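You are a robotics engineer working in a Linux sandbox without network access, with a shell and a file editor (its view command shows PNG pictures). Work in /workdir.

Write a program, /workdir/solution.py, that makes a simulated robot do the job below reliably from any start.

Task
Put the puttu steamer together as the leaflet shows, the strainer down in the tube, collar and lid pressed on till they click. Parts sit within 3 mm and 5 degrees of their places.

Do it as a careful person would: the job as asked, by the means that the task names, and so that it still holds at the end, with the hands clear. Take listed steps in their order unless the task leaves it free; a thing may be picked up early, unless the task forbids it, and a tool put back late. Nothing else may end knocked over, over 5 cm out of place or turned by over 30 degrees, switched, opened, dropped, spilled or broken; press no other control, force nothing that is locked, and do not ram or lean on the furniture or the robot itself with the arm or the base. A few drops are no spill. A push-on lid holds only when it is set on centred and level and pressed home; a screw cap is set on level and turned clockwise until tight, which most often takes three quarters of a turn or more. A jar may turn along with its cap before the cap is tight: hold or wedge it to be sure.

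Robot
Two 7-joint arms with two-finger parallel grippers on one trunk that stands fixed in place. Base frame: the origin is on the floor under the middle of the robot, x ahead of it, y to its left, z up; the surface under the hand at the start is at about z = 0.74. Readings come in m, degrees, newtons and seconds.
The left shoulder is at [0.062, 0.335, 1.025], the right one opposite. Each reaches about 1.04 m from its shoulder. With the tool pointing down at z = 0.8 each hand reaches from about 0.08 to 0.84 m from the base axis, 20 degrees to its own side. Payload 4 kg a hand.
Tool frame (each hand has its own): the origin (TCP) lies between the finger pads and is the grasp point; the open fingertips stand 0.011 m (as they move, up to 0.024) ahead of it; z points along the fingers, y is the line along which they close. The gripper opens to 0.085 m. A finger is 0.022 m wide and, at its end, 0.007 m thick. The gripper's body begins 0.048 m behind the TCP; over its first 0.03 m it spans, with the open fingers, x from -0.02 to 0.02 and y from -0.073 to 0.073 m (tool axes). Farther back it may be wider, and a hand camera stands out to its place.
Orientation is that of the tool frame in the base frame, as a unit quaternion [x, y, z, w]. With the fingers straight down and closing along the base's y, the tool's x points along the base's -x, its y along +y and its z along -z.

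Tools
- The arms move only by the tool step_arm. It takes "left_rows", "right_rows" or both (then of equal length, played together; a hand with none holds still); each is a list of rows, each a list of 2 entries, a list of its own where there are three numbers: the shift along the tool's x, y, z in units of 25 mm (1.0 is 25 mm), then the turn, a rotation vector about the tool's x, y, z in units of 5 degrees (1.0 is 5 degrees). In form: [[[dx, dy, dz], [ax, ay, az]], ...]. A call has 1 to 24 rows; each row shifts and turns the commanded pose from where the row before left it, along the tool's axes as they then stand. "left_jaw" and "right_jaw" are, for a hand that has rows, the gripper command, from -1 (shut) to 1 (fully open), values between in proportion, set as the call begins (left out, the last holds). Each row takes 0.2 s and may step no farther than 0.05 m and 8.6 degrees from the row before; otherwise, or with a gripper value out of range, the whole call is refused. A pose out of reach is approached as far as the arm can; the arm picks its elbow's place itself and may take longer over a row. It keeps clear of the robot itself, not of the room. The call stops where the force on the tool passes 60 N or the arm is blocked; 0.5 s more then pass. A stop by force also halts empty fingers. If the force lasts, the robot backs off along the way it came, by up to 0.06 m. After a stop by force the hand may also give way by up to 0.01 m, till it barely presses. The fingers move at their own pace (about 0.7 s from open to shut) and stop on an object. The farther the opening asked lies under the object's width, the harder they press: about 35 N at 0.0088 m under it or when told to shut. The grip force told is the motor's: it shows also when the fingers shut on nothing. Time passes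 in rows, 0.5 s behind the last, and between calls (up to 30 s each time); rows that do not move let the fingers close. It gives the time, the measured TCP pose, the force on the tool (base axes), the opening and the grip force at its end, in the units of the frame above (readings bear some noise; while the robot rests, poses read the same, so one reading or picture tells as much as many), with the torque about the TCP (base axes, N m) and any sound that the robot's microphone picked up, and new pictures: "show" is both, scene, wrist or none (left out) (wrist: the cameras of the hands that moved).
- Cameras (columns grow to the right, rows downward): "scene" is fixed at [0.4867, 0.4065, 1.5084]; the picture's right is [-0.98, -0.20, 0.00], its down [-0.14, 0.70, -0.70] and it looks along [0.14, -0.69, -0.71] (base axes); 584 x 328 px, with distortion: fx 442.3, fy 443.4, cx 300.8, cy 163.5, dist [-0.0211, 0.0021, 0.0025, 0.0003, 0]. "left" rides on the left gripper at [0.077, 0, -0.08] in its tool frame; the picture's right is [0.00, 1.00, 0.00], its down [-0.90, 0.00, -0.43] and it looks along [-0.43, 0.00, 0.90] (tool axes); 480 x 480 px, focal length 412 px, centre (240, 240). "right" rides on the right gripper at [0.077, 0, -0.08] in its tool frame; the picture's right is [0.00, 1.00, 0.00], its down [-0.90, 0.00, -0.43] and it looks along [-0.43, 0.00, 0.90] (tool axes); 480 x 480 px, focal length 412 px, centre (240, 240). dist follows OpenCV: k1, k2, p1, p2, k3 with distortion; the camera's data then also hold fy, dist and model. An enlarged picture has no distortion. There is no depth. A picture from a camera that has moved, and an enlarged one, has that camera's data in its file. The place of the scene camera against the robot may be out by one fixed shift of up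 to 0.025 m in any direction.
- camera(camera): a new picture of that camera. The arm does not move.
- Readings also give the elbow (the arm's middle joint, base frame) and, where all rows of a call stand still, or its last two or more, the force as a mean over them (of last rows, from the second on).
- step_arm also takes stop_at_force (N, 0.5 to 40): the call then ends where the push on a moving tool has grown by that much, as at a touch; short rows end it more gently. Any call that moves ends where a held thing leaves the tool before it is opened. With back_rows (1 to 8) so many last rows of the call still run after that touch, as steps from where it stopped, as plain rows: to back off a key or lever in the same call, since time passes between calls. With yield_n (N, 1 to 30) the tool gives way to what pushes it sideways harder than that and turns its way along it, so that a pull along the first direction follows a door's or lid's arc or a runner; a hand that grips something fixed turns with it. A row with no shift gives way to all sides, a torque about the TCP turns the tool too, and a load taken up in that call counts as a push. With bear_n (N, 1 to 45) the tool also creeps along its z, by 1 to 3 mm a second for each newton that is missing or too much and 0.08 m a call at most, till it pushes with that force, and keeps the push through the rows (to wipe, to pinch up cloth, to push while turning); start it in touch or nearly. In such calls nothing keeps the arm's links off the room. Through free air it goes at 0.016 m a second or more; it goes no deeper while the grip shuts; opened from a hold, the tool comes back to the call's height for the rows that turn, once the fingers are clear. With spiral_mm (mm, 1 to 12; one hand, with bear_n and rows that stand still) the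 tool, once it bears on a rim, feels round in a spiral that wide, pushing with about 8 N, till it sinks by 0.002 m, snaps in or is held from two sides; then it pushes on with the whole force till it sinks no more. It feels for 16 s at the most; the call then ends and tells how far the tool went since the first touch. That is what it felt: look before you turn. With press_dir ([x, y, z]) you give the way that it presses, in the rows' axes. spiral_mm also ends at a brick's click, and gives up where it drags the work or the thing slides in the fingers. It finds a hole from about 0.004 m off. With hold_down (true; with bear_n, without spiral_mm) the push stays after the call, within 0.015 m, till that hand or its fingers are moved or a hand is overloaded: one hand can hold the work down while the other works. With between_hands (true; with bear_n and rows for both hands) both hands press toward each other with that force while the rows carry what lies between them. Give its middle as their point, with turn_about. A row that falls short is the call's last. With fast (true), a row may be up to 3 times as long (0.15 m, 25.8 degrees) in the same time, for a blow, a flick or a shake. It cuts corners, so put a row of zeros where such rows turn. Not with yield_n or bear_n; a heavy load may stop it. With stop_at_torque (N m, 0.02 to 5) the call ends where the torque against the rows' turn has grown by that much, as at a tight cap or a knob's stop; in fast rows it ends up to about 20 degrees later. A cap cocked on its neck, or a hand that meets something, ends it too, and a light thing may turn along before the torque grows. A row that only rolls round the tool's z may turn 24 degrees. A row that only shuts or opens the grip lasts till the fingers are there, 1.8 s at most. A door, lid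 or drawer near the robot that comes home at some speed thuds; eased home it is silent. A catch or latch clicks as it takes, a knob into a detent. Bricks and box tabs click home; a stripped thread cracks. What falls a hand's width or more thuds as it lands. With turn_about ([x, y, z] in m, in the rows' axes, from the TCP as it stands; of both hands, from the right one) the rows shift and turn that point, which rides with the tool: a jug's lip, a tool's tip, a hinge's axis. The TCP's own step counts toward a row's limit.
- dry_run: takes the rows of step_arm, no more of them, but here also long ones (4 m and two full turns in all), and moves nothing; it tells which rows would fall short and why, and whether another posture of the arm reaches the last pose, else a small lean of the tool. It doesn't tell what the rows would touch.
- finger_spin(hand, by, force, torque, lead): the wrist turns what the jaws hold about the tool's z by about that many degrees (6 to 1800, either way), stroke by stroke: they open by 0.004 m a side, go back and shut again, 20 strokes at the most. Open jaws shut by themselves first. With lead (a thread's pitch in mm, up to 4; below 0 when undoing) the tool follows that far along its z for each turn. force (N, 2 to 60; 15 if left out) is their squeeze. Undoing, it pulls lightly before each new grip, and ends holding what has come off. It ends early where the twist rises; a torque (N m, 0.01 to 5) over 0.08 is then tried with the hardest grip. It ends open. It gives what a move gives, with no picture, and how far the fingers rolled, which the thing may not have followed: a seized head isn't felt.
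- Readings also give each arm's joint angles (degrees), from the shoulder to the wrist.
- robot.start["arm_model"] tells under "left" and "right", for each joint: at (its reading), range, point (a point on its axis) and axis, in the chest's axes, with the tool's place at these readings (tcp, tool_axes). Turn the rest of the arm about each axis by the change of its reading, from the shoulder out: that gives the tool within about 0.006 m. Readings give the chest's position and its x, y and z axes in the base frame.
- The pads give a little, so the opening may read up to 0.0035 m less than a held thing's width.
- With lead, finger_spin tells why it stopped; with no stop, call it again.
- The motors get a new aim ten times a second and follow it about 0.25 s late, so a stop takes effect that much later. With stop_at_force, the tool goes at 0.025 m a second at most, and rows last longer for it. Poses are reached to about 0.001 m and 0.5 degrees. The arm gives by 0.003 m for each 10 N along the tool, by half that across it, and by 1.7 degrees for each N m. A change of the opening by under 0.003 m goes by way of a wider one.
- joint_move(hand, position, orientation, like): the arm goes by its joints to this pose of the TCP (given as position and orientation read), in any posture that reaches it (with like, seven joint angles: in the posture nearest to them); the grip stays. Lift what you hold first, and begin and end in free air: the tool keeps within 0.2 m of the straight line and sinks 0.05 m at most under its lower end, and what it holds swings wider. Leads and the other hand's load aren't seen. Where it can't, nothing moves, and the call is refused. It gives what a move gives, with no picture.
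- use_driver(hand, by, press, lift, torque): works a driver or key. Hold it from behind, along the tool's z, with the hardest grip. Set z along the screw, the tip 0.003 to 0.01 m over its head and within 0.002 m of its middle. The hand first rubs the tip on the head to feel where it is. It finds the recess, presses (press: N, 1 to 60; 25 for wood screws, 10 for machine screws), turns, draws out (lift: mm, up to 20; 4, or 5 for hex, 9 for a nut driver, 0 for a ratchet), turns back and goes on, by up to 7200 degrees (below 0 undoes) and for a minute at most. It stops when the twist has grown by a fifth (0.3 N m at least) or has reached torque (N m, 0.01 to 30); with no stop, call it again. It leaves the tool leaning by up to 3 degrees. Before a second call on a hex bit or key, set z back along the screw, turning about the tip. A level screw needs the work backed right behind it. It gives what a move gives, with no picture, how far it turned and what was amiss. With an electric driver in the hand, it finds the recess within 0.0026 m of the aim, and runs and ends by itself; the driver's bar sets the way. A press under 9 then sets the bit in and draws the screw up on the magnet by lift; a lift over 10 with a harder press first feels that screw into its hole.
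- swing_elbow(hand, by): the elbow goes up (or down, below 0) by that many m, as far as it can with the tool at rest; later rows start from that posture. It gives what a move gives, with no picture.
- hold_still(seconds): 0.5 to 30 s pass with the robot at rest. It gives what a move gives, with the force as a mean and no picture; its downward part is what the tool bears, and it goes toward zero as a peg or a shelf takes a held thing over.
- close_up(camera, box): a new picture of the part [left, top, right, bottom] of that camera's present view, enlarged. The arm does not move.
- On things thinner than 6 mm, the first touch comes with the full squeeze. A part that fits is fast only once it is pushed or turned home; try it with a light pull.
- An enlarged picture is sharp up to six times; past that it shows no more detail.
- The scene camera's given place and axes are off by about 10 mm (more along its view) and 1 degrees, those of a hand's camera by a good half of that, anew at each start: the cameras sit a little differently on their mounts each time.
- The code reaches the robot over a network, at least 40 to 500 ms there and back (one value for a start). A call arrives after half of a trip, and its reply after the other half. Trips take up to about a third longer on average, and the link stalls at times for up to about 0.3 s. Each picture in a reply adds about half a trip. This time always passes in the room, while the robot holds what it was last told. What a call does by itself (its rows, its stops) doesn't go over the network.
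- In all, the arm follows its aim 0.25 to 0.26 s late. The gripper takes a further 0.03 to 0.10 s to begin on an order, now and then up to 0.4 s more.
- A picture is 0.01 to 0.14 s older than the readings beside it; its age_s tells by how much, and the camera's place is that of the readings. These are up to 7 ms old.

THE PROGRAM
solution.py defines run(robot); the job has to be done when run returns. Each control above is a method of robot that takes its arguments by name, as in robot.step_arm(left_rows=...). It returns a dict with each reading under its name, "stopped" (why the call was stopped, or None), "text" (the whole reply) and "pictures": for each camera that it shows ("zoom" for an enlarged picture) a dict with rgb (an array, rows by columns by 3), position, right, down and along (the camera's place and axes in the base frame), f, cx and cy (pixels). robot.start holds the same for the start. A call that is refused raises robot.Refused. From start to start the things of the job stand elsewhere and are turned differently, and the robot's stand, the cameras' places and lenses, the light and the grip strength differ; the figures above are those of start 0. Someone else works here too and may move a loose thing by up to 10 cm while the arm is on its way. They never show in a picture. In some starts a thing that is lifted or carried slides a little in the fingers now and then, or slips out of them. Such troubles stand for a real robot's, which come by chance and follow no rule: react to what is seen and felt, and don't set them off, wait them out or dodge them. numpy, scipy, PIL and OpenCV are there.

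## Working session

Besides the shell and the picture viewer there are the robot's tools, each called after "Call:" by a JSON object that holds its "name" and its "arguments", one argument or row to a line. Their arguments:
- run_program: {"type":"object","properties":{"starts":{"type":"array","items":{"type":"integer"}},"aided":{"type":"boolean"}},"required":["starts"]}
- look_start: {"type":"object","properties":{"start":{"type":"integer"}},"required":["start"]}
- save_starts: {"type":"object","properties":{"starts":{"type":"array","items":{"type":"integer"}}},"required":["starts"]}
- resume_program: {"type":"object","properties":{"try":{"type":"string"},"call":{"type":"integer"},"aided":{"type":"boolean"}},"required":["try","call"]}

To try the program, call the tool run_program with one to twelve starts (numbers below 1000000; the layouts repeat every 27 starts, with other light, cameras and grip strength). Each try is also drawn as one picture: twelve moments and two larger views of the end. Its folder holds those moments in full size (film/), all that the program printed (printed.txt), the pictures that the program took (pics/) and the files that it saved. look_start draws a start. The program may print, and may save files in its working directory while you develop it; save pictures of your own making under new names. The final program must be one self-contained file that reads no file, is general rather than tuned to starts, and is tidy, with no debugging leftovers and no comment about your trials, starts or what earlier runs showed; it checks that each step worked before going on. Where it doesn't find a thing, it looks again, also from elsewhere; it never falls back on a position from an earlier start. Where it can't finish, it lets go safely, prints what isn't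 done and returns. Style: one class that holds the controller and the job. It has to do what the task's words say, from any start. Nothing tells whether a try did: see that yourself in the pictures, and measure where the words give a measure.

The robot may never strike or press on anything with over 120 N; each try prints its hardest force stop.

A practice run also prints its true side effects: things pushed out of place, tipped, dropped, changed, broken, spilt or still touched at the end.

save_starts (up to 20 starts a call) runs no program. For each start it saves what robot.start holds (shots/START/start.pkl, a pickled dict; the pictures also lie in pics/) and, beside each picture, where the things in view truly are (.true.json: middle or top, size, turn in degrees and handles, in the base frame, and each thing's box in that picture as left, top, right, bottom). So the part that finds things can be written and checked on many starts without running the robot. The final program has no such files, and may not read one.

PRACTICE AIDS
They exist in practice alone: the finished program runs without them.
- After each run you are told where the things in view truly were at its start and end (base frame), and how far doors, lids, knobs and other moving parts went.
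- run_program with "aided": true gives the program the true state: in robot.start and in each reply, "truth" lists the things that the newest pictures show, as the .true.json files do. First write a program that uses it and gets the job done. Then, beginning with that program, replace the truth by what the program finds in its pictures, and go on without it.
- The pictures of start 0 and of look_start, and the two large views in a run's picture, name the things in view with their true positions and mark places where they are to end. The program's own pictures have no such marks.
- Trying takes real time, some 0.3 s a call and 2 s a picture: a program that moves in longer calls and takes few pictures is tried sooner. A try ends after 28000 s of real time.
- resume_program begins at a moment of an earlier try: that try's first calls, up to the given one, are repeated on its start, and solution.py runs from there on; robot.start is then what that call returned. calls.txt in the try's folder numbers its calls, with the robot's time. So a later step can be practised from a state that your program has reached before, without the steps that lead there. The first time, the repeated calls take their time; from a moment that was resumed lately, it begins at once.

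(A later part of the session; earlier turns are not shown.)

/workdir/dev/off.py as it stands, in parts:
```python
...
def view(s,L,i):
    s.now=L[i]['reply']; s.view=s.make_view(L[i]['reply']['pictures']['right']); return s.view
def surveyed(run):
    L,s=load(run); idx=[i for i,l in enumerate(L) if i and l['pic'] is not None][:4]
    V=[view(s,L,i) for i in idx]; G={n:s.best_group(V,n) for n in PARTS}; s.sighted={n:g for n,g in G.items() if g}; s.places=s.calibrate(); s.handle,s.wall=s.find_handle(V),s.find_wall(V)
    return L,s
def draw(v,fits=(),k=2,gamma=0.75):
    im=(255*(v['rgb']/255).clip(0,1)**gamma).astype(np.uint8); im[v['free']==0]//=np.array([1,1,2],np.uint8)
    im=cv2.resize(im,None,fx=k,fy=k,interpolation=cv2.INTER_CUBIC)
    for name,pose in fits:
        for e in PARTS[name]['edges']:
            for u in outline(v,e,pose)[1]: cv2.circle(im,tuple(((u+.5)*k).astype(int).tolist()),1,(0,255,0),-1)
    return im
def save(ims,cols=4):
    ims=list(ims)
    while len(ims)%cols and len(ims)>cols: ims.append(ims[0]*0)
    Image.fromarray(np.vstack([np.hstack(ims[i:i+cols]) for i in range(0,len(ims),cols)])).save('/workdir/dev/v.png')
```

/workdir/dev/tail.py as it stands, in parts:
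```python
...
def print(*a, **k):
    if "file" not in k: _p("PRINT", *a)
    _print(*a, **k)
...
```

View /workdir/runs/048_start177/film.png

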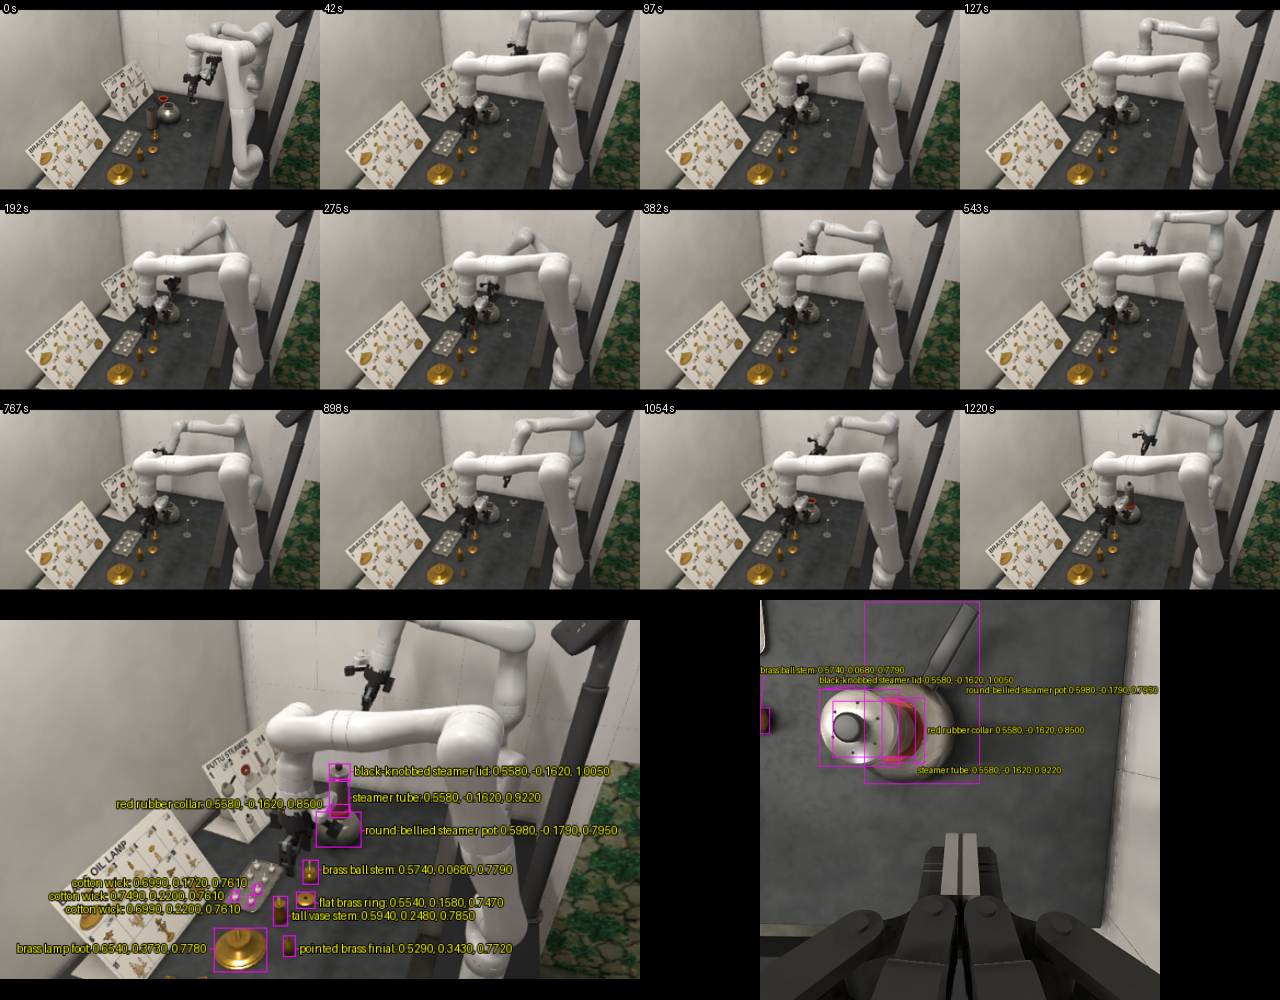

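```bash
cd /workdir && grep -v -E "route|travel q|jaw=1.0 p=\[.{0,16}(10[5-9].|11..)\.|joint_move" runs/048_start177/dev.txt | sed -n 22,175p | grep -v -E "^\[[0-9]+\] t=[0-9.]+  rows=[0-9]+ (jaw=[-0-9.]+ )?p=.*w=[0-9.]+ $" | cut -c1-170
```

```text
     plan collar heading NONE lean NONE 
     plan_lift None (1.6s)
     plan_drag collar tip [ 680.  -290.   771.7] heading 60 lean 15 pull [-0.9 -0.4  0. ] (1.0s)
[27] t=97.3  rows=19 saf=3 p=[ 676.1 -296.4  795.3] F=[-0.9 -0.7 -0.4] w=0.4 
[28] t=99.0  rows=8 saf=2 p=[ 676.4 -296.6  789.7] F=[1.  0.5 2. ] w=0.4 STOP touch 4 
[29] t=104.3  rows=22 bear_n=3 press_dir=[-0.26, -0.0, 0.97] p=[ 598.3 -330.3  765.8] F=[-0.6  1.8  2.1] w=0.4 
     best_state collar 11 160 [ 693.5 -269.6  751.9] [0. 0.] 0.55
     search_counter collar yaw 0 clutter 894 foot [ 693.5 -269.6  739.9] tilt 0.0 (3.1s)
     plan collar heading NONE lean NONE 
     plan_lift None (3.7s)
     plan_drag collar tip [ 680.  -290.   771.7] heading 60 lean 15 pull [-0.9 -0.4  0. ] (2.3s)
[58] t=182.5  rows=20 saf=3 p=[ 676.4 -295.1  798.1] F=[-0.6  0.2  0.4] w=0.1 
[59] t=184.4  rows=9 saf=2 p=[ 675.7 -294.7  789.7] F=[ 0.9 -0.6 -0.1] w=0.1 STOP touch 5 
[60] t=189.8  rows=22 bear_n=3 press_dir=[-0.26, -0.0, 0.97] p=[ 596.7 -327.6  765.8] F=[1.8 0.7 1.3] w=0.1 
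     best_state collar 11 128 [ 695.  -272.3  751.9] [0. 0.] 0.56
     search_counter collar yaw 0 clutter 901 foot [ 695.  -272.3  739.9] tilt 0.0 (2.9s)
     plan collar heading NONE lean NONE 
     plan_lift None (3.7s)
     plan_drag collar tip [ 670.  -290.   771.7] heading 30 lean 15 pull [-0.4 -0.9  0. ] (2.7s)
[89] t=267.4  rows=19 saf=3 p=[ 665.8 -291.5  797.6] F=[0.2 0.8 0.2] w=0.2 
[90] t=269.3  rows=9 saf=2 p=[ 665.1 -293.   789.1] F=[-0.3  0.   0. ] w=0.2 STOP touch 5 
[91] t=274.6  rows=22 bear_n=3 press_dir=[-0.26, -0.0, 0.97] p=[ 631.5 -370.1  766. ] F=[1.5 2.4 4. ] w=0.2 
     best_state collar 11 160 [ 694.2 -272.3  751.9] [0. 0.] 0.56
     search_counter collar yaw 0 clutter 880 foot [ 694.2 -272.3  739.9] tilt 0.0 (3.2s)
     plan collar heading NONE lean NONE 
     plan_lift None (3.5s)
     plan_drag collar tip [ 670.  -290.   771.7] heading 30 lean 15 pull [-0.4 -0.9  0. ] (2.3s)
[120] t=351.2  rows=19 saf=3 p=[ 663.6 -292.2  793.2] F=[-0.7 -0.6  0.1] w=0.0 
[121] t=352.9  rows=8 saf=2 p=[ 664.1 -292.7  788.9] F=[-0.2  0.   0.8] w=0.0 STOP touch 4 
[122] t=358.3  rows=22 bear_n=3 press_dir=[-0.26, -0.0, 0.97] p=[ 631.6 -370.5  765.8] F=[0.3 1.8 3.4] w=0.0 
PRINT the collar could not be taken
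     inspect collar None clicks 0 m [ 7 -7] sh [100 100] 
     best_state collar 11 128 [ 693.4 -270.2  751.9] [0. 0.] 0.55
     search_counter collar yaw 0 clutter 899 foot [ 693.4 -270.2  739.9] tilt 0.0 (3.0s)
     plan collar heading NONE lean NONE 
     plan_lift None (3.5s)
     plan_drag collar tip [ 680.  -290.   771.7] heading 60 lean 15 pull [-0.9 -0.4  0. ] (2.1s)
[153] t=438.0  rows=19 saf=3 p=[ 677.2 -297.6  792.6] F=[0.4 0.  0.4] w=0.0 
[154] t=439.6  rows=8 saf=2 p=[ 675.9 -297.6  789.7] F=[-0.4  0.1  0.3] w=0.0 STOP touch 3 
[155] t=445.0  rows=22 bear_n=3 press_dir=[-0.26, -0.0, 0.97] p=[ 598.9 -331.4  766. ] F=[0.8 0.9 1.6] w=0.0 
     best_state collar 11 160 [ 694.3 -272.6  751.9] [0. 0.] 0.56
     search_counter collar yaw 0 clutter 889 foot [ 694.3 -272.6  739.9] tilt 0.0 (3.1s)
     plan collar heading NONE lean NONE 
     plan_lift None (3.5s)
     plan_drag collar tip [ 670.  -290.   771.7] heading 30 lean 15 pull [-0.4 -0.9  0. ] (2.1s)
[184] t=524.6  rows=20 saf=3 p=[ 663.6 -289.2  796.7] F=[ 0.6 -0.1 -0.9] w=0.0 
[185] t=526.4  rows=9 saf=2 p=[ 663.8 -292.2  789.3] F=[ 0.   0.5 -0.6] w=0.0 STOP touch 4 
[186] t=531.7  rows=22 bear_n=3 press_dir=[-0.26, -0.0, 0.97] p=[ 631.5 -370.3  765.9] F=[1.  1.1 3. ] w=0.0 
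     best_state collar 11 160 [ 692.9 -270.6  751.9] [0. 0.] 0.55
     search_counter collar yaw 0 clutter 893 foot [ 692.9 -270.6  739.9] tilt 0.0 (3.4s)
     plan collar heading NONE lean NONE 
     plan_lift None (3.6s)
     plan_drag collar tip [ 680.  -290.   771.7] heading 60 lean 15 pull [-0.9 -0.4  0. ] (2.1s)
[215] t=608.4  rows=19 saf=3 p=[ 676.5 -294.9  795.5] F=[ 0.1  0.4 -0.1] w=0.0 
[216] t=610.2  rows=9 saf=2 p=[ 676.1 -295.   789.8] F=[-0.6  0.1  0.2] w=0.0 STOP touch 5 
[217] t=615.5  rows=22 bear_n=3 press_dir=[-0.26, -0.0, 0.97] p=[ 596.7 -327.8  765.9] F=[0.8 0.9 1.8] w=0.0 
     best_state collar 11 160 [ 693.5 -272.8  751.9] [0. 0.] 0.55
     search_counter collar yaw 0 clutter 895 foot [ 693.5 -272.8  739.9] tilt 0.0 (3.2s)
     plan collar heading NONE lean NONE 
     plan_lift None (3.7s)
     plan_drag collar tip [ 670.  -290.   771.7] heading 30 lean 15 pull [-0.4 -0.9  0. ] (2.3s)
[246] t=690.5  rows=19 saf=3 p=[ 663.6 -294.2  797.4] F=[ 0.  -0.2 -0.3] w=0.0 
[247] t=692.5  rows=9 saf=2 p=[ 664.4 -292.3  789.4] F=[ 0.6 -0.8  0.6] w=0.0 STOP touch 5 
[248] t=697.8  rows=22 bear_n=3 press_dir=[-0.26, -0.0, 0.97] p=[ 632.2 -371.2  765.9] F=[0.9 1.6 3.8] w=0.0 
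     best_state collar 11 160 [ 693.1 -272.4  751.9] [0. 0.] 0.55
     search_counter collar yaw 0 clutter 876 foot [ 693.1 -272.4  739.9] tilt 0.0 (3.3s)
     plan collar heading NONE lean NONE 
     plan_lift None (3.6s)
     plan_drag collar tip [ 670.  -290.   771.7] heading 30 lean 15 pull [-0.4 -0.9  0. ] (2.4s)
[277] t=776.8  rows=19 saf=3 p=[ 665.1 -295.3  796.4] F=[-0.4  0.6 -0.5] w=0.0 
[278] t=778.7  rows=9 saf=2 p=[ 664.2 -293.8  789.3] F=[-0.1 -0.6  0.6] w=0.0 STOP touch 5 
[279] t=784.1  rows=22 bear_n=3 press_dir=[-0.26, -0.0, 0.97] p=[ 630.9 -370.8  765.9] F=[0.3 1.7 3. ] w=0.0 
     best_state collar 11 160 [ 691.8 -272.3  751.9] [0. 0.] 0.54
     search_counter collar yaw 0 clutter 894 foot [ 691.8 -272.3  739.9] tilt 0.0 (3.1s)
     plan collar heading NONE lean NONE 
     plan_lift collar [ 688.3 -274.   763.2] heading 25 lean 55 back [-0.7 -0.3  0.6] (3.7s)
     best_state collar 1 1 [ 691.8 -272.3  751.9] [0. 0.] 0.61
[308] t=860.5  rows=20 saf=3 p=[ 682.9 -279.8  774. ] F=[-0.3  0.3  0. ] w=85.2 STOP touch 17
PRINT the collar could not be gripped
     inspect collar None clicks 0 m [ 6 -4] sh [100 100] 
     best_state collar 11 160 [ 692.2 -272.1  751.9] [0. 0.] 0.54
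     search_counter collar yaw 0 clutter 891 foot [ 692.2 -272.1  739.9] tilt 0.0 (3.2s)
     plan collar heading NONE lean NONE 
     plan_lift None (3.6s)
     plan_drag collar tip [ 670.  -290.   771.7] heading 30 lean 15 pull [-0.4 -0.9  0. ] (2.7s)
[339] t=945.2  rows=20 saf=3 p=[ 664.9 -294.1  796. ] F=[0.2 0.1 0.1] w=0.0 
[340] t=947.1  rows=9 saf=2 p=[ 664.4 -293.9  789.4] F=[-0.7  0.2  0.8] w=0.0 STOP touch 5 
[341] t=952.5  rows=22 bear_n=3 press_dir=[-0.26, -0.0, 0.97] p=[ 631.6 -371.1  765.9] F=[0.3 2.5 3.1] w=0.0 
```

```bash
cd /workdir && grep -v -E "route|travel q" runs/048_start177/dev.txt | awk '/^\[307\]/{f=1} /^\[310\]/{f=0} /^\[339\]/{f=1} /^\[342\]/{f=0} /^\[366\]/{f=1} /^\[385\]/{f=0} f' | cut -c1-170; cd dev; cat > t62.py <<'EOF'
from off import *
L,s=surveyed('048_start177')
k=[i for i,l in enumerate(L) if l['pic'] is not None]
pick=[max(i for i in k if i<=n) for n in (24,28,307,308,372,376)]; print(pick)
save([draw(view(s,L,i),k=1) for i in pick],3)
EOF
python3 t62.py
```

```text
[307] t=856.1  rows=8 jaw=1.0 p=[ 618.7 -300.5  813.1] F=[0.8 0.2 0. ] w=85.2 
     best_state collar 1 1 [ 691.8 -272.3  751.9] [0. 0.] 0.61
[308] t=860.5  rows=20 saf=3 p=[ 682.9 -279.8  774. ] F=[-0.3  0.3  0. ] w=85.2 STOP touch 17
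[309] t=863.4  rows=10 p=[ 632.3 -302.4  812.6] F=[ 0.7 -0.7  0.3] w=85.2 
PRINT the collar could not be gripped
[339] t=945.2  rows=20 saf=3 p=[ 664.9 -294.1  796. ] F=[0.2 0.1 0.1] w=0.0 
[340] t=947.1  rows=9 saf=2 p=[ 664.4 -293.9  789.4] F=[-0.7  0.2  0.8] w=0.0 STOP touch 5 
[341] t=952.5  rows=22 bear_n=3 press_dir=[-0.26, -0.0, 0.97] p=[ 631.6 -371.1  765.9] F=[0.3 2.5 3.1] w=0.0 
[366] t=1008.6  rows=4 jaw=1.0 p=[ 696.5  -42.3 1056.5] F=[-0.1  0.6  0.5] w=85.1 
     best_state collar 11 160 [ 690.6 -271.7  751.9] [0. 0.] 0.55
     search_counter collar yaw 0 clutter 903 foot [ 690.6 -271.7  739.9] tilt 0.0 (3.1s)
     plan collar heading NONE lean NONE 
     plan_lift collar [ 689.  -273.3  763.4] heading 45 lean 30 back [-0.4 -0.4  0.9] (3.5s)
[367] t=1018.3  rows=8 jaw=1.0 p=[ 674.7 -223.7 1060.4] F=[ 0.8 -0.5  0.7] w=85.1 
[368] t=1020.8  rows=8 jaw=1.0 p=[ 658.8 -301.5  877.3] F=[ 0.3 -0.4 -0.1] w=85.1 
[369] t=1022.5 swing_elbow by=0.15 p=[ 658.7 -301.   877.1] F=[-0.3 -0.1 -0.4] w=85.1  right hand out of reach, approached as far as the arm can: row 1
[370] t=1023.8  rows=3 jaw=1.0 p=[ 659.5 -301.3  841. ] F=[-0.2  0.8 -0.7] w=85.1 
[371] t=1025.1 swing_elbow by=0.15 p=[ 659.5 -301.4  841.3] F=[ 0.3  0.2 -0.3] w=85.1  right hand out of reach, approached as far as the arm can: row 1
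[372] t=1026.1  rows=1 p=[ 659.5 -301.4  841.2] F=[-0.8 -0.5  0. ] w=85.1 
     best_state collar 1 1 [ 690.6 -272.3  751.9] [0. 0.] 0.50
[373] t=1031.2  rows=21 saf=3 p=[ 688.3 -271.9  762. ] F=[-0.7 -0.6 -0.5] w=85.1 
[374] t=1032.4 swing_elbow by=0.15 p=[ 688.4 -272.1  762.2] F=[-0.7  0.7  0.7] w=85.1  right hand out of reach, approached as far as the arm can: row 1
[375] t=1034.1  rows=3 jaw=-1.0 p=[ 688.4 -272.2  762.9] F=[0.8 0.1 0.5] w=76.4 
[376] t=1036.7  rows=9 p=[ 662.9 -297.4  825.9] F=[-0.1 -1.2 -0.8] w=76.4 
[377] t=1037.9 swing_elbow by=0.15 p=[ 662.6 -297.1  825. ] F=[ 0.7  0.  -0.9] w=76.4  right hand out of reach, approached as far as the arm can: row 1
     plan_landing [ 598.9 -346.6  761.6] heading -15 lean 30 tilt 0 (1.1s)
[378] t=1041.5  rows=8 p=[ 607.7 -339.7  823.6] F=[-0.3  0.3 -0.2] w=76.4 
[379] t=1043.2  rows=4 p=[ 599.5 -346.4  801.9] F=[ 0.  -0.3 -0.3] w=76.4 
[380] t=1047.1  rows=17 saf=2 p=[ 598.8 -345.8  762.8] F=[ 0.2  1.4 -0.2] w=76.4 STOP touch 15
[381] t=1048.9  rows=3 jaw=1.0 p=[ 598.9 -345.8  762.9] F=[ 0.6  0.3 -0.1] w=85.5 
[382] t=1050.9  rows=6 p=[ 599.  -346.3  810.5] F=[ 0.1  0.2 -0.8] w=85.5 
[383] t=1053.9  rows=8 p=[ 598.5 -347.2 1101.7] F=[ 0.5 -0.5  0.6] w=85.5 
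[384] t=1055.7  rows=5 p=[ 500.1 -251.4 1102.7] F=[0.3 0.7 0.4] w=85.5 
[24, 28, 307, 308, 372, 376]
```

View /workdir/dev/v.png

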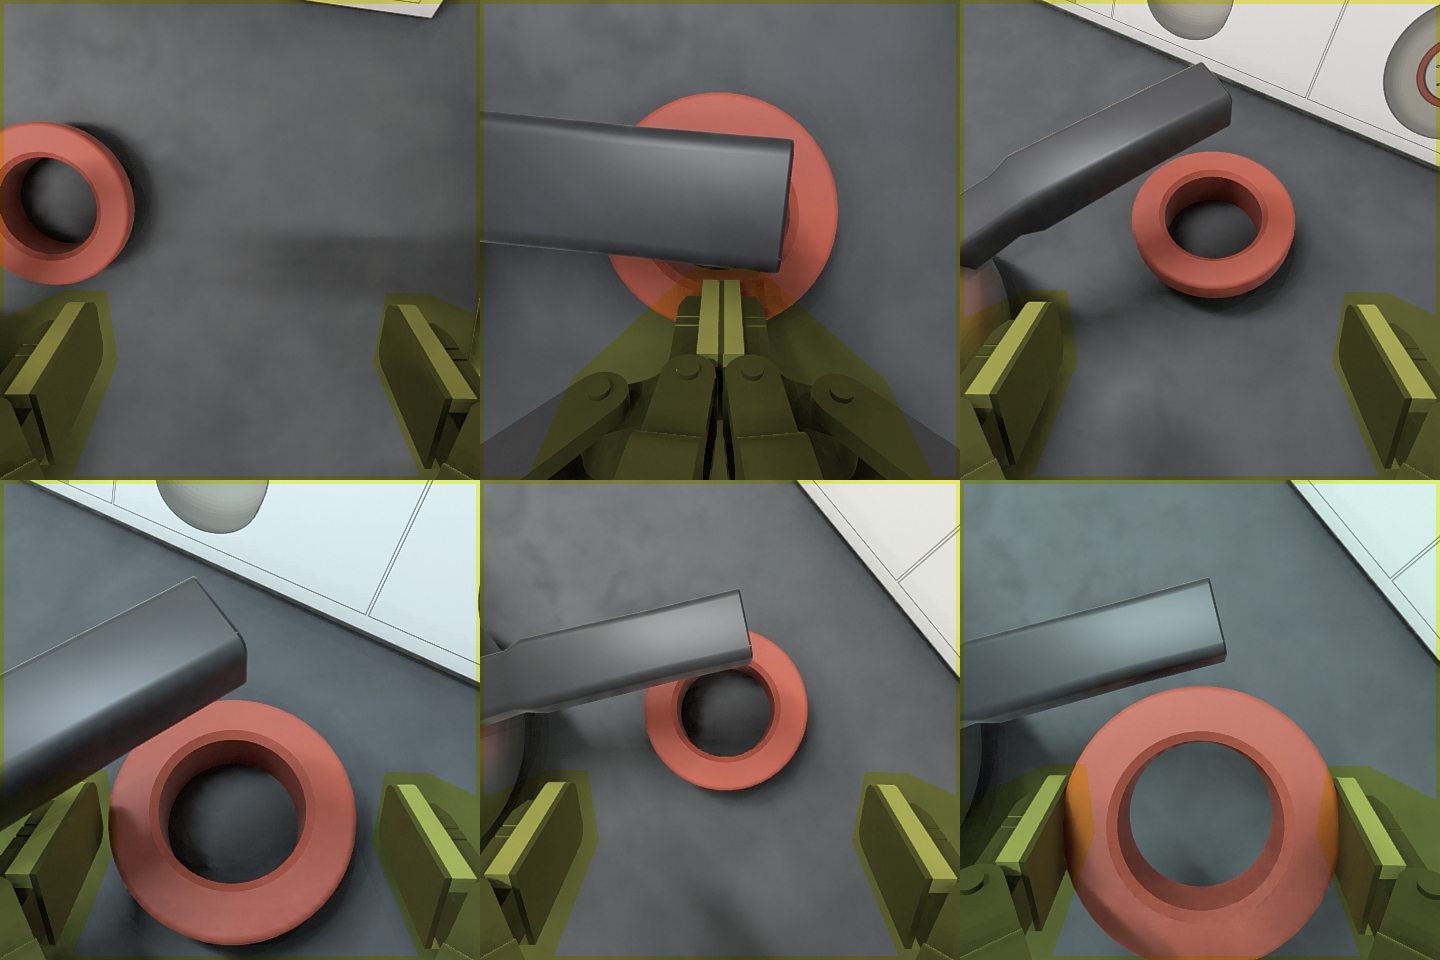

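```bash
cd /workdir; ls; wc -l core.py; sed -n 1,330p core.py
```

```text
__pycache__
core.py
dev
mk.sh
mkx.sh
pics
runs
shots
solution.py
start0
1375 core.py
"""Puts a puttu steamer together: collar on the pot, tube in the collar, strainer in the tube, lid on top.

The right arm works alone and is guided by its hand camera. All parts are round, so each is found by
fitting its circular edges. A pose is a pair (position, axes) in the base frame; a part's position is
the middle of its foot. Lengths are in metres.
"""
from itertools import product

import cv2
import numpy as np
from scipy.spatial.distance import cdist
from scipy.spatial.transform import Rotation

UP = np.array([0.0, 0.0, 1.0])
LEVEL = np.eye(3)
STILL = [[0, 0, 0], [0, 0, 0]]
FULL_OPENING = 0.085
CAMERA_PLACE = np.array([0.077, 0.0, -0.08])
CAMERA_AXES = Rotation.from_euler("ZX", [90, -25.55], degrees=True).as_matrix()
MIDDLE = np.array([0.50, -0.25, 1.10])
MIDDLE_POSE = MIDDLE, Rotation.from_euler("ZYZ", [0, 165, 180], degrees=True).as_matrix()
LEFT_REST = np.array([0.48, 0.36, 1.08])
EASY_POSTURE = [45, 10, 45, 90, -6, 68, 0]
LEAST_ELBOW_BEND = 12
ELBOW_ROOM = 0.105
LOOKOUTS = [((0.50, -0.28, 1.10), 0, 15), ((0.56, -0.08, 1.10), 50, 28), ((0.64, -0.30, 1.08), -45, 28),
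            ((0.45, -0.15, 1.08), -80, 5), ((0.42, -0.33, 1.10), -20, 8), ((0.44, -0.02, 1.10), 20, 15),
            ((0.66, 0.08, 1.06), 30, 35), ((0.68, -0.14, 1.10), 0, 32), ((0.55, -0.36, 1.10), -30, 25),
            ((0.71, -0.33, 1.06), 15, 38), ((0.70, -0.04, 1.06), -30, 42)]
LEAST_VIEWS = 4

# edges: (profile as (radius, height) points, +1 outline or -1 hole, +1 brighter or -1 darker inside, channel)
# body: the cylinders (radius, bottom, top) that make up the part
# on, seat: what carries it and how high over the counter its foot then is
# width, tips, opening: how wide it is where the pads take it, the fingertips' height there and their opening before
# span: the opening that puts both fingertips on its top; leans: how far the hand may lean while it sets the part in
# swings: whether it can tip in the pads
# rests: (tilt, height of its middle) for each way that it can lie; settles: the tilt from which it falls back upright
# across: (width, heights along its axis, slant of the pads to that axis as a sine) for taking it from any side
PARTS = {
    "pot": dict(
        edges=[([(0.039, 0.110)], 1, 0, "grey"), ([(0.0323, 0.110)], 1, 0, "grey")],
        body=[(0.076, 0, 0.060), (0.068, 0.060, 0.075), (0.056, 0.075, 0.090), (0.040, 0.090, 0.110)], seat=0.0),
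    "collar": dict(
        edges=[([(0.0389, 0.023), (0.0386, 0.012)], 1, 1, "red"), ([(0.023, 0.021), (0.0236, 0.0)], -1, -1, "red")],
        body=[(0.032, 0, 0.012), (0.039, 0.012, 0.024)], on="pot", seat=0.098, clicks=True,
        width=0.078, tips=0.013, opening=0.085, span=0.055, leans=55, swings=True,
        rests=[(180, 0.012), (90, 0.039)], settles=75, across=(0.078, [0.018], 0.05)),
    "tube": dict(
        edges=[([(0.029, 0.155)], 1, 1, "grey"), ([(0.0272, 0.155)], 1, -1, "grey")],
        body=[(0.023, 0, 0.018), (0.029, 0.018, 0.155)], on="collar", seat=0.1045, clicks=False,
        width=0.058, tips=0.128, opening=0.080, span=0.049, leans=45, swings=False,
        rests=[(90, 0.029)], settles=4, across=(0.058, [0.135, 0.11, 0.085, 0.06, 0.035], 0.05)),
    "strainer": dict(
        edges=[([(0.0252, 0.0026)], 1, 1, "grey"), ([(0.0068, 0.1196), (0.0068, 0.107)], 1, 0, "grey")],
        body=[(0.025, 0, 0.003), (0.0027, 0.003, 0.106), (0.007, 0.106, 0.122)], on="tube", seat=0.126, clicks=False,
        width=0.014, tips=0.108, opening=0.045, span=0.0, leans=20, swings=True,
        rests=[(99, 0.016)], settles=8, across=(0.0054, [0.08, 0.06, 0.04, 0.025], 0.05)),
    "lid": dict(
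        edges=[([(0.0302, 0.015), (0.0318, 0.001)], 1, 0, "grey"), ([(0.0112, 0.036), (0.0112, 0.027)], 1, -1, "grey")],
        body=[(0.0315, 0, 0.015), (0.011, 0.026, 0.039)], on="tube", seat=0.2455, clicks=True,
        width=0.022, tips=0.023, opening=0.050, span=0.0, leans=55, swings=True,
        rests=[(133, 0.020), (180, 0.0195)], settles=50, across=(0.062, [0.007], 1)),
}
STEPS = ["collar", "tube", "strainer", "lid"]
ATTEMPTS = 10
LIGHT_PUSH = 3


class Setback(Exception):
    """A step did not work and has to begin again."""


def turn(vector):
    return cv2.Rodrigues(np.asarray(vector, float))[0]


def turn_between(a, b):
    return Rotation.from_matrix(b @ a.T).as_rotvec()


def hand_axes(heading, lean):
    """The tool's axes with the camera on top and the fingers leaning from straight down toward the heading."""
    return Rotation.from_euler("ZYZ", [heading, 180 - lean, 180], degrees=True).as_matrix()


def heading_of(axes):
    return np.degrees(np.arctan2(axes[0, 1], -axes[1, 1]))


def lean_of(axes):
    return np.degrees(np.arctan2(axes[2, 0], -axes[2, 2]))


def tilt_of(axes):
    return np.degrees(np.arccos(np.clip(axes[2, 2], -1, 1)))


def height_of(name):
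    return PARTS[name]["body"][-1][2]


def fingertip(opening):
    """How far the fingertips stand ahead of the TCP."""
    return np.sqrt(0.057 ** 2 - max(opening / 2 - 0.005, 0) ** 2) - 0.033


def jaw_for(opening):
    return float(np.clip(2 * opening / FULL_OPENING - 1, -1, 1))


def hand_balls(opening):
    """Balls (x, y, z, radius) in the tool frame that together cover the hand and wrist."""
    balls = [(0, 0, -0.09, 0.044), (0, 0, -0.14, 0.047), (0, 0, -0.20, 0.048), (0, 0, -0.26, 0.048),
             (0.083, 0, -0.09, 0.022), (-0.045, 0, -0.095, 0.026)]
    for side in (-1, 1):
        balls += [(x, side * (opening / 2 + 0.004), fingertip(opening) - back, 0.0065)
                  for x in (-0.0055, 0.0055) for back in (0.0055, 0.018)]
        balls += [(0, side * (opening / 2 + 0.011), -0.025, 0.016), (0, side * (0.03 + opening / 4), -0.06, 0.023),
                  (0.06, side * 0.025, -0.145, 0.028)]
    return np.array(balls)


def part_balls(name, pose):
    """Points on the part's body, as balls of no size."""
    profile = [(radius, z) for radius, bottom, top in PARTS[name]["body"]
               for z in np.r_[np.arange(bottom, top, 0.03), top]]
    return np.pad(circles(profile, 12).reshape(-1, 3) @ pose[1].T + pose[0], ((0, 0), (0, 1)))


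def cylinders(name, foot):
    """The upright part as cylinders (x, y, radius, bottom, top)."""
    return [(foot[0], foot[1], radius, foot[2] + bottom, foot[2] + top) for radius, bottom, top in PARTS[name]["body"]]


def distances(points, things, farthest=0.1):
    """How far each point is from the nearest of the upright cylinders; below zero within one."""
    low, high = points.min(0) - farthest, points.max(0) + farthest
    middle, radius, top = things[:, :2], things[:, 2:3], things[:, 4]
    things = things[(top > low[2]) & ((middle + radius > low[:2]) & (middle - radius < high[:2])).all(1)]
    side = cdist(points[:, :2], things[:, :2]) - things[:, 2]
    over = np.maximum(points[:, 2:] - things[:, 4], things[:, 3] - points[:, 2:])
    return np.where((side > 0) & (over > 0), np.hypot(side, over), np.maximum(side, over)).min(1, initial=farthest)


def seen_from(frame, pose):
    return frame[1].T @ (pose[0] - frame[0]), frame[1].T @ pose[1]


def touch_pose(point, axes, opening):
    """The hand's pose that has the fingertips on the vertical through the point, their lower edge at its height."""
    return point + 0.011 * abs(axes[2, 0]) * UP - axes[:, 2] * fingertip(opening), axes


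def pinch_pose(point, axes, width):
    """The hand's pose that has the pads on the vertical through the point, their lower edge at its height."""
    return touch_pose(point, axes, width)[0] + 0.008 * axes[:, 2] * (1, 1, 0), axes


def grasp_pose(name, foot, axes):
    return pinch_pose(foot + PARTS[name]["tips"] * UP, axes, PARTS[name]["width"])


def straight_path(start, goals, step):
    poses = [start]
    for position, axes in goals:
        p0, axes0 = poses[-1]
        spin = turn_between(axes0, axes)
        n = int(max(np.linalg.norm(position - p0) / step, np.degrees(np.linalg.norm(spin)) / 8)) + 1
        poses += [(p0 + (position - p0) * k / n, turn(spin * k / n) @ axes0) for k in range(1, n + 1)]
    return poses


def ways_between(start, goal):
    """Yields gaps to keep and waypoints to try: first ways over the top, then ways that rise round the sides."""
    halfway = ((start[0] + goal[0]) / 2, turn(turn_between(start[1], goal[1]) / 2) @ start[1])
    ahead = turn(-np.radians(heading_of(goal[1])) * UP) @ goal[1]
    detours = [halfway, ((halfway[0] + MIDDLE) / 2, halfway[1]), (MIDDLE, ahead), MIDDLE_POSE]
    levels = max(start[0][2], goal[0][2]) + np.arange(0, 0.25, 0.04)
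    upright = sorted(product((1, 0.5, 0), repeat=2), key=sum, reverse=True)
    for gap, z, (lift, drop), (place, axes) in product((0.025, 0.01), levels, upright, detours):
        yield gap, [(start[0] + lift * (z - start[0][2]) * UP, start[1]), (np.r_[place[:2], z], axes),
                    (goal[0] + drop * (z - goal[0][2]) * UP, goal[1]), goal]
    random = np.random.default_rng(0)
    for gap in np.linspace(0.025, 0.008, 1000):
        steps = random.uniform((-0.15, -0.15, 0), (0.04, 0.15, 0.1), (3, 3)) * random.uniform(0.1, 1, (3, 1))
        out, aside, back = steps + np.outer(0.6 * np.hypot(*steps[:, :2].T), UP)
        nudged = start[0] + np.r_[random.uniform(-0.03, 0.03, 2), 0]
        yield gap, [(nudged, start[1]), (nudged + out, start[1]), (halfway[0] + (out + back) / 2 + aside, halfway[1]),
                    (goal[0] + back, goal[1]), goal]


def rows_along(poses):
    return [[(a0.T @ (p1 - p0) / 0.025).tolist(), (np.degrees(a0.T @ turn_between(a0, a1)) / 5).tolist()]
            for (p0, a0), (p1, a1) in zip(poses, poses[1:])]


def project(view, points):
    x = (points - view["place"]) @ view["axes"]
    return view["centre"] + view["f"] * x[..., :2] / np.maximum(x[..., 2:], 1e-3)


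def sample(image, pixels):
    at = pixels.reshape(len(pixels), -1, 2).astype(np.float32)
    values = cv2.remap(image, at, None, cv2.INTER_LINEAR, borderMode=cv2.BORDER_REPLICATE)
    return values.reshape(pixels.shape[:-1] + image.shape[2:])


def slope_across(image, pixels, direction):
    return (sample(image, pixels - 0.75 * direction) - sample(image, pixels + 0.75 * direction)) / 1.5


def edge_merit(image, pixels, normals, polarity):
    """Near 1 where an edge with that normal lies within a pixel, near 0 or below elsewhere."""
    normals = normals[..., None, :]
    line = pixels[..., None, :] + np.array([[-0.8], [0], [0.8]]) * normals
    across, along = slope_across(image, line, normals), slope_across(image, line, normals[..., ::-1] * (1, -1))
    if polarity:
        across = (across * polarity).clip(0)
    return ((across ** 2 - 2 * along ** 2) / (across ** 2 + along ** 2 + 4)).max(-1)


def blank_out(view, points):
    """Marks the picture as hidden behind the convex thing with these corners."""
    hull = cv2.convexHull(project(view, points).clip(-5000, 5000).round().astype(np.int32))
    view["free"] = cv2.fillConvexPoly(view["free"].copy(), hull, 0)


def blank_part(view, name, pose):
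    for radius, bottom, top in PARTS[name]["body"]:
        rims = circles([(radius + 0.003, bottom), (radius + 0.003, top)], 24).reshape(-1, 3)
        blank_out(view, rims @ pose[1].T + pose[0])


def circles(profile, count):
    angle = np.linspace(0, 2 * np.pi, count, endpoint=False)
    return np.array([np.column_stack([r * np.cos(angle), r * np.sin(angle), np.full(count, z)]) for r, z in profile])


def outline(view, edge, pose):
    """The points of an edge in the part's frame, their pixels and their outward normals in the picture."""
    profile, side = edge[:2]
    local = circles(profile, int(np.clip(profile[0][0] * 3000, 32, 96)))
    pixels = project(view, local @ pose[1].T + pose[0])
    normals = (np.roll(pixels[0], -1, 0) - np.roll(pixels[0], 1, 0))[:, ::-1] * (1, -1)
    normals /= np.linalg.norm(normals, axis=1, keepdims=True).clip(1e-9)
    normals *= np.sign(((pixels[0] - pixels[0].mean(0)) * normals).sum())
    outermost = np.argmax(side * (pixels * normals).sum(2), 0), np.arange(len(normals))
    return local[outermost], pixels[outermost], normals


def trace(view, name, pose, reach):
    """Looks for the part's edges within reach pixels of where the pose puts them."""
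    found = []
    for edge in PARTS[name]["edges"]:
        local, pixels, normals = outline(view, edge, pose)
        shifts = np.arange(-reach - 0.5, reach + 0.51, 0.5)
        slope = slope_across(view[edge[3]], pixels[:, None] + shifts[:, None] * normals[:, None], normals[:, None])
        slope = slope * edge[2] if edge[2] else abs(slope)
        left, mid, right = slope[:, :-2], slope[:, 1:-1], slope[:, 2:]
        merit = np.sqrt(mid.clip(0)) * (1 - 0.6 * (shifts[1:-1] / (reach + 0.5)) ** 2)
        merit *= (mid >= left) & (mid > right) & (mid > 1.5)
        best = np.arange(len(pixels)), merit.argmax(1)
        shift = shifts[1:-1][best[1]] + 0.25 * (left - right)[best] / np.minimum((left - 2 * mid + right)[best], -1e-6)
        good = (merit[best] > 0) & (sample(view["free"], pixels) > 0)
        found.append((local[good], (pixels + shift[:, None] * normals)[good], normals[good]))
    return [np.concatenate(column) for column in zip(*found)]


def misfit(view, traced, pose):
    """The traced edges' distances from the model in pixels, their change per shift of a point, and the points."""
    local, pixels, normals = traced
    points = local @ pose[1].T + pose[0]
    x = (points - view["place"]) @ view["axes"]
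    change = np.column_stack([normals, -(normals * x[:, :2]).sum(1) / x[:, 2]]) * view["f"] / x[:, 2:]
    return ((pixels - project(view, points)) * normals).sum(1), change @ view["axes"].T, points


def fit(view, name, pose, off=0.004, rise=0.001, tilt=1e-4):
    """Fits the part to the picture; off, rise and tilt are how far its place, height and axis may be wrong."""
    prior = 1 / np.array([0.02, 0.02, rise, tilt, tilt, 1e-4]) ** 2
    pivot = PARTS[name]["edges"][0][0][0][1] * UP
    widest = max(off * view["f"] / np.linalg.norm(pose[0] + pivot - view["place"]), 5)
    moved = np.zeros(6)
    for reach in np.round(2 * np.maximum(widest * 0.65 ** np.arange(np.log(widest) / 0.43 + 1), 1.5)) / 2:
        traced = trace(view, name, pose, reach)
        for _ in range(3):
            distance, change, points = misfit(view, traced, pose)
            centre = pose[0] + pose[1] @ pivot
            jacobian = np.c_[change, np.cross(points - centre, change)]
            weighted = jacobian.T / (1 + (distance / (0.35 * reach)) ** 2) ** 2
            step = np.linalg.solve(weighted @ jacobian + np.diag(prior), weighted @ distance - prior * moved)
            moved += step
            axes = turn(step[3:]) @ pose[1]
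            pose = (centre + step[:3] - axes @ pivot, axes)
    merits, shown = [], []
    for edge in PARTS[name]["edges"]:
        _, pixels, normals = outline(view, edge, pose)
        seen = sample(view["free"], pixels) > 0
        merits.append(edge_merit(view[edge[3]], pixels, normals, edge[2])[seen].mean() if seen.sum() > 5 else 0.0)
        shown.append(seen.mean())
    return dict(name=name, view=view, pose=pose, traced=traced, merits=np.array(merits), shown=np.array(shown))


def ring_places(view, name, level, near, within, count):
    """The likeliest places of the upright part whose foot is at the given level, from its widest edges."""
    edges = PARTS[name]["edges"]
    radius, height = np.mean(edges[0][0], 0)
    radii = [radius] + [e[0][0][0] for e in edges[1:] if abs(e[0][0][1] - height) < 0.005]
    cell = max((view["place"][2] - level - height) / view["f"], 0.0005)
    span = int((within + radius) / cell) + 6
    to_world = np.array([[cell, 0, near[0] - span * cell], [0, cell, near[1] - span * cell], [0, 0, level + height]])
    lens = np.array([[view["f"], 0, view["centre"][0]], [0, view["f"], view["centre"][1]], [0, 0, 1]])
    warp = lens @ view["axes"].T @ (to_world - np.outer(view["place"], UP))
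    flat, free = (cv2.warpPerspective(image, warp, (2 * span + 1,) * 2, flags=cv2.INTER_LINEAR | cv2.WARP_INVERSE_MAP)
                  for image in (view[edges[0][3]], view["free"]))
    flat, free = cv2.GaussianBlur(flat, (0, 0), 0.6), cv2.erode(free, None).astype(np.float32)
    gx, gy = cv2.Sobel(flat, -1, 1, 0) / 8, cv2.Sobel(flat, -1, 0, 1) / 8
    weight = free / (gx ** 2 + gy ** 2 + 4)
    k = np.arange(-int(radius / cell) - 4, int(radius / cell) + 5)
    offset = k + 1j * k[:, None]
    ring = sum(np.exp(-0.5 * (abs(offset) - r / cell) ** 2) for r in radii)
    doubled = ring * np.exp(2j * np.angle(offset))
    pairs = [((gx ** 2 - gy ** 2) * weight, doubled.real), (2 * gx * gy * weight, doubled.imag), (free, ring)]
    cosine, sine, cover = (cv2.filter2D(field, -1, kernel.astype(np.float32), borderType=cv2.BORDER_CONSTANT)
                           for field, kernel in pairs)
    score = (cosine + sine) / np.maximum(cover, 0.6 * ring.sum())
    score *= cv2.circle(np.zeros_like(score), (span, span), int(within / cell), 1, -1)
    places = []
    for _ in range(count):
```

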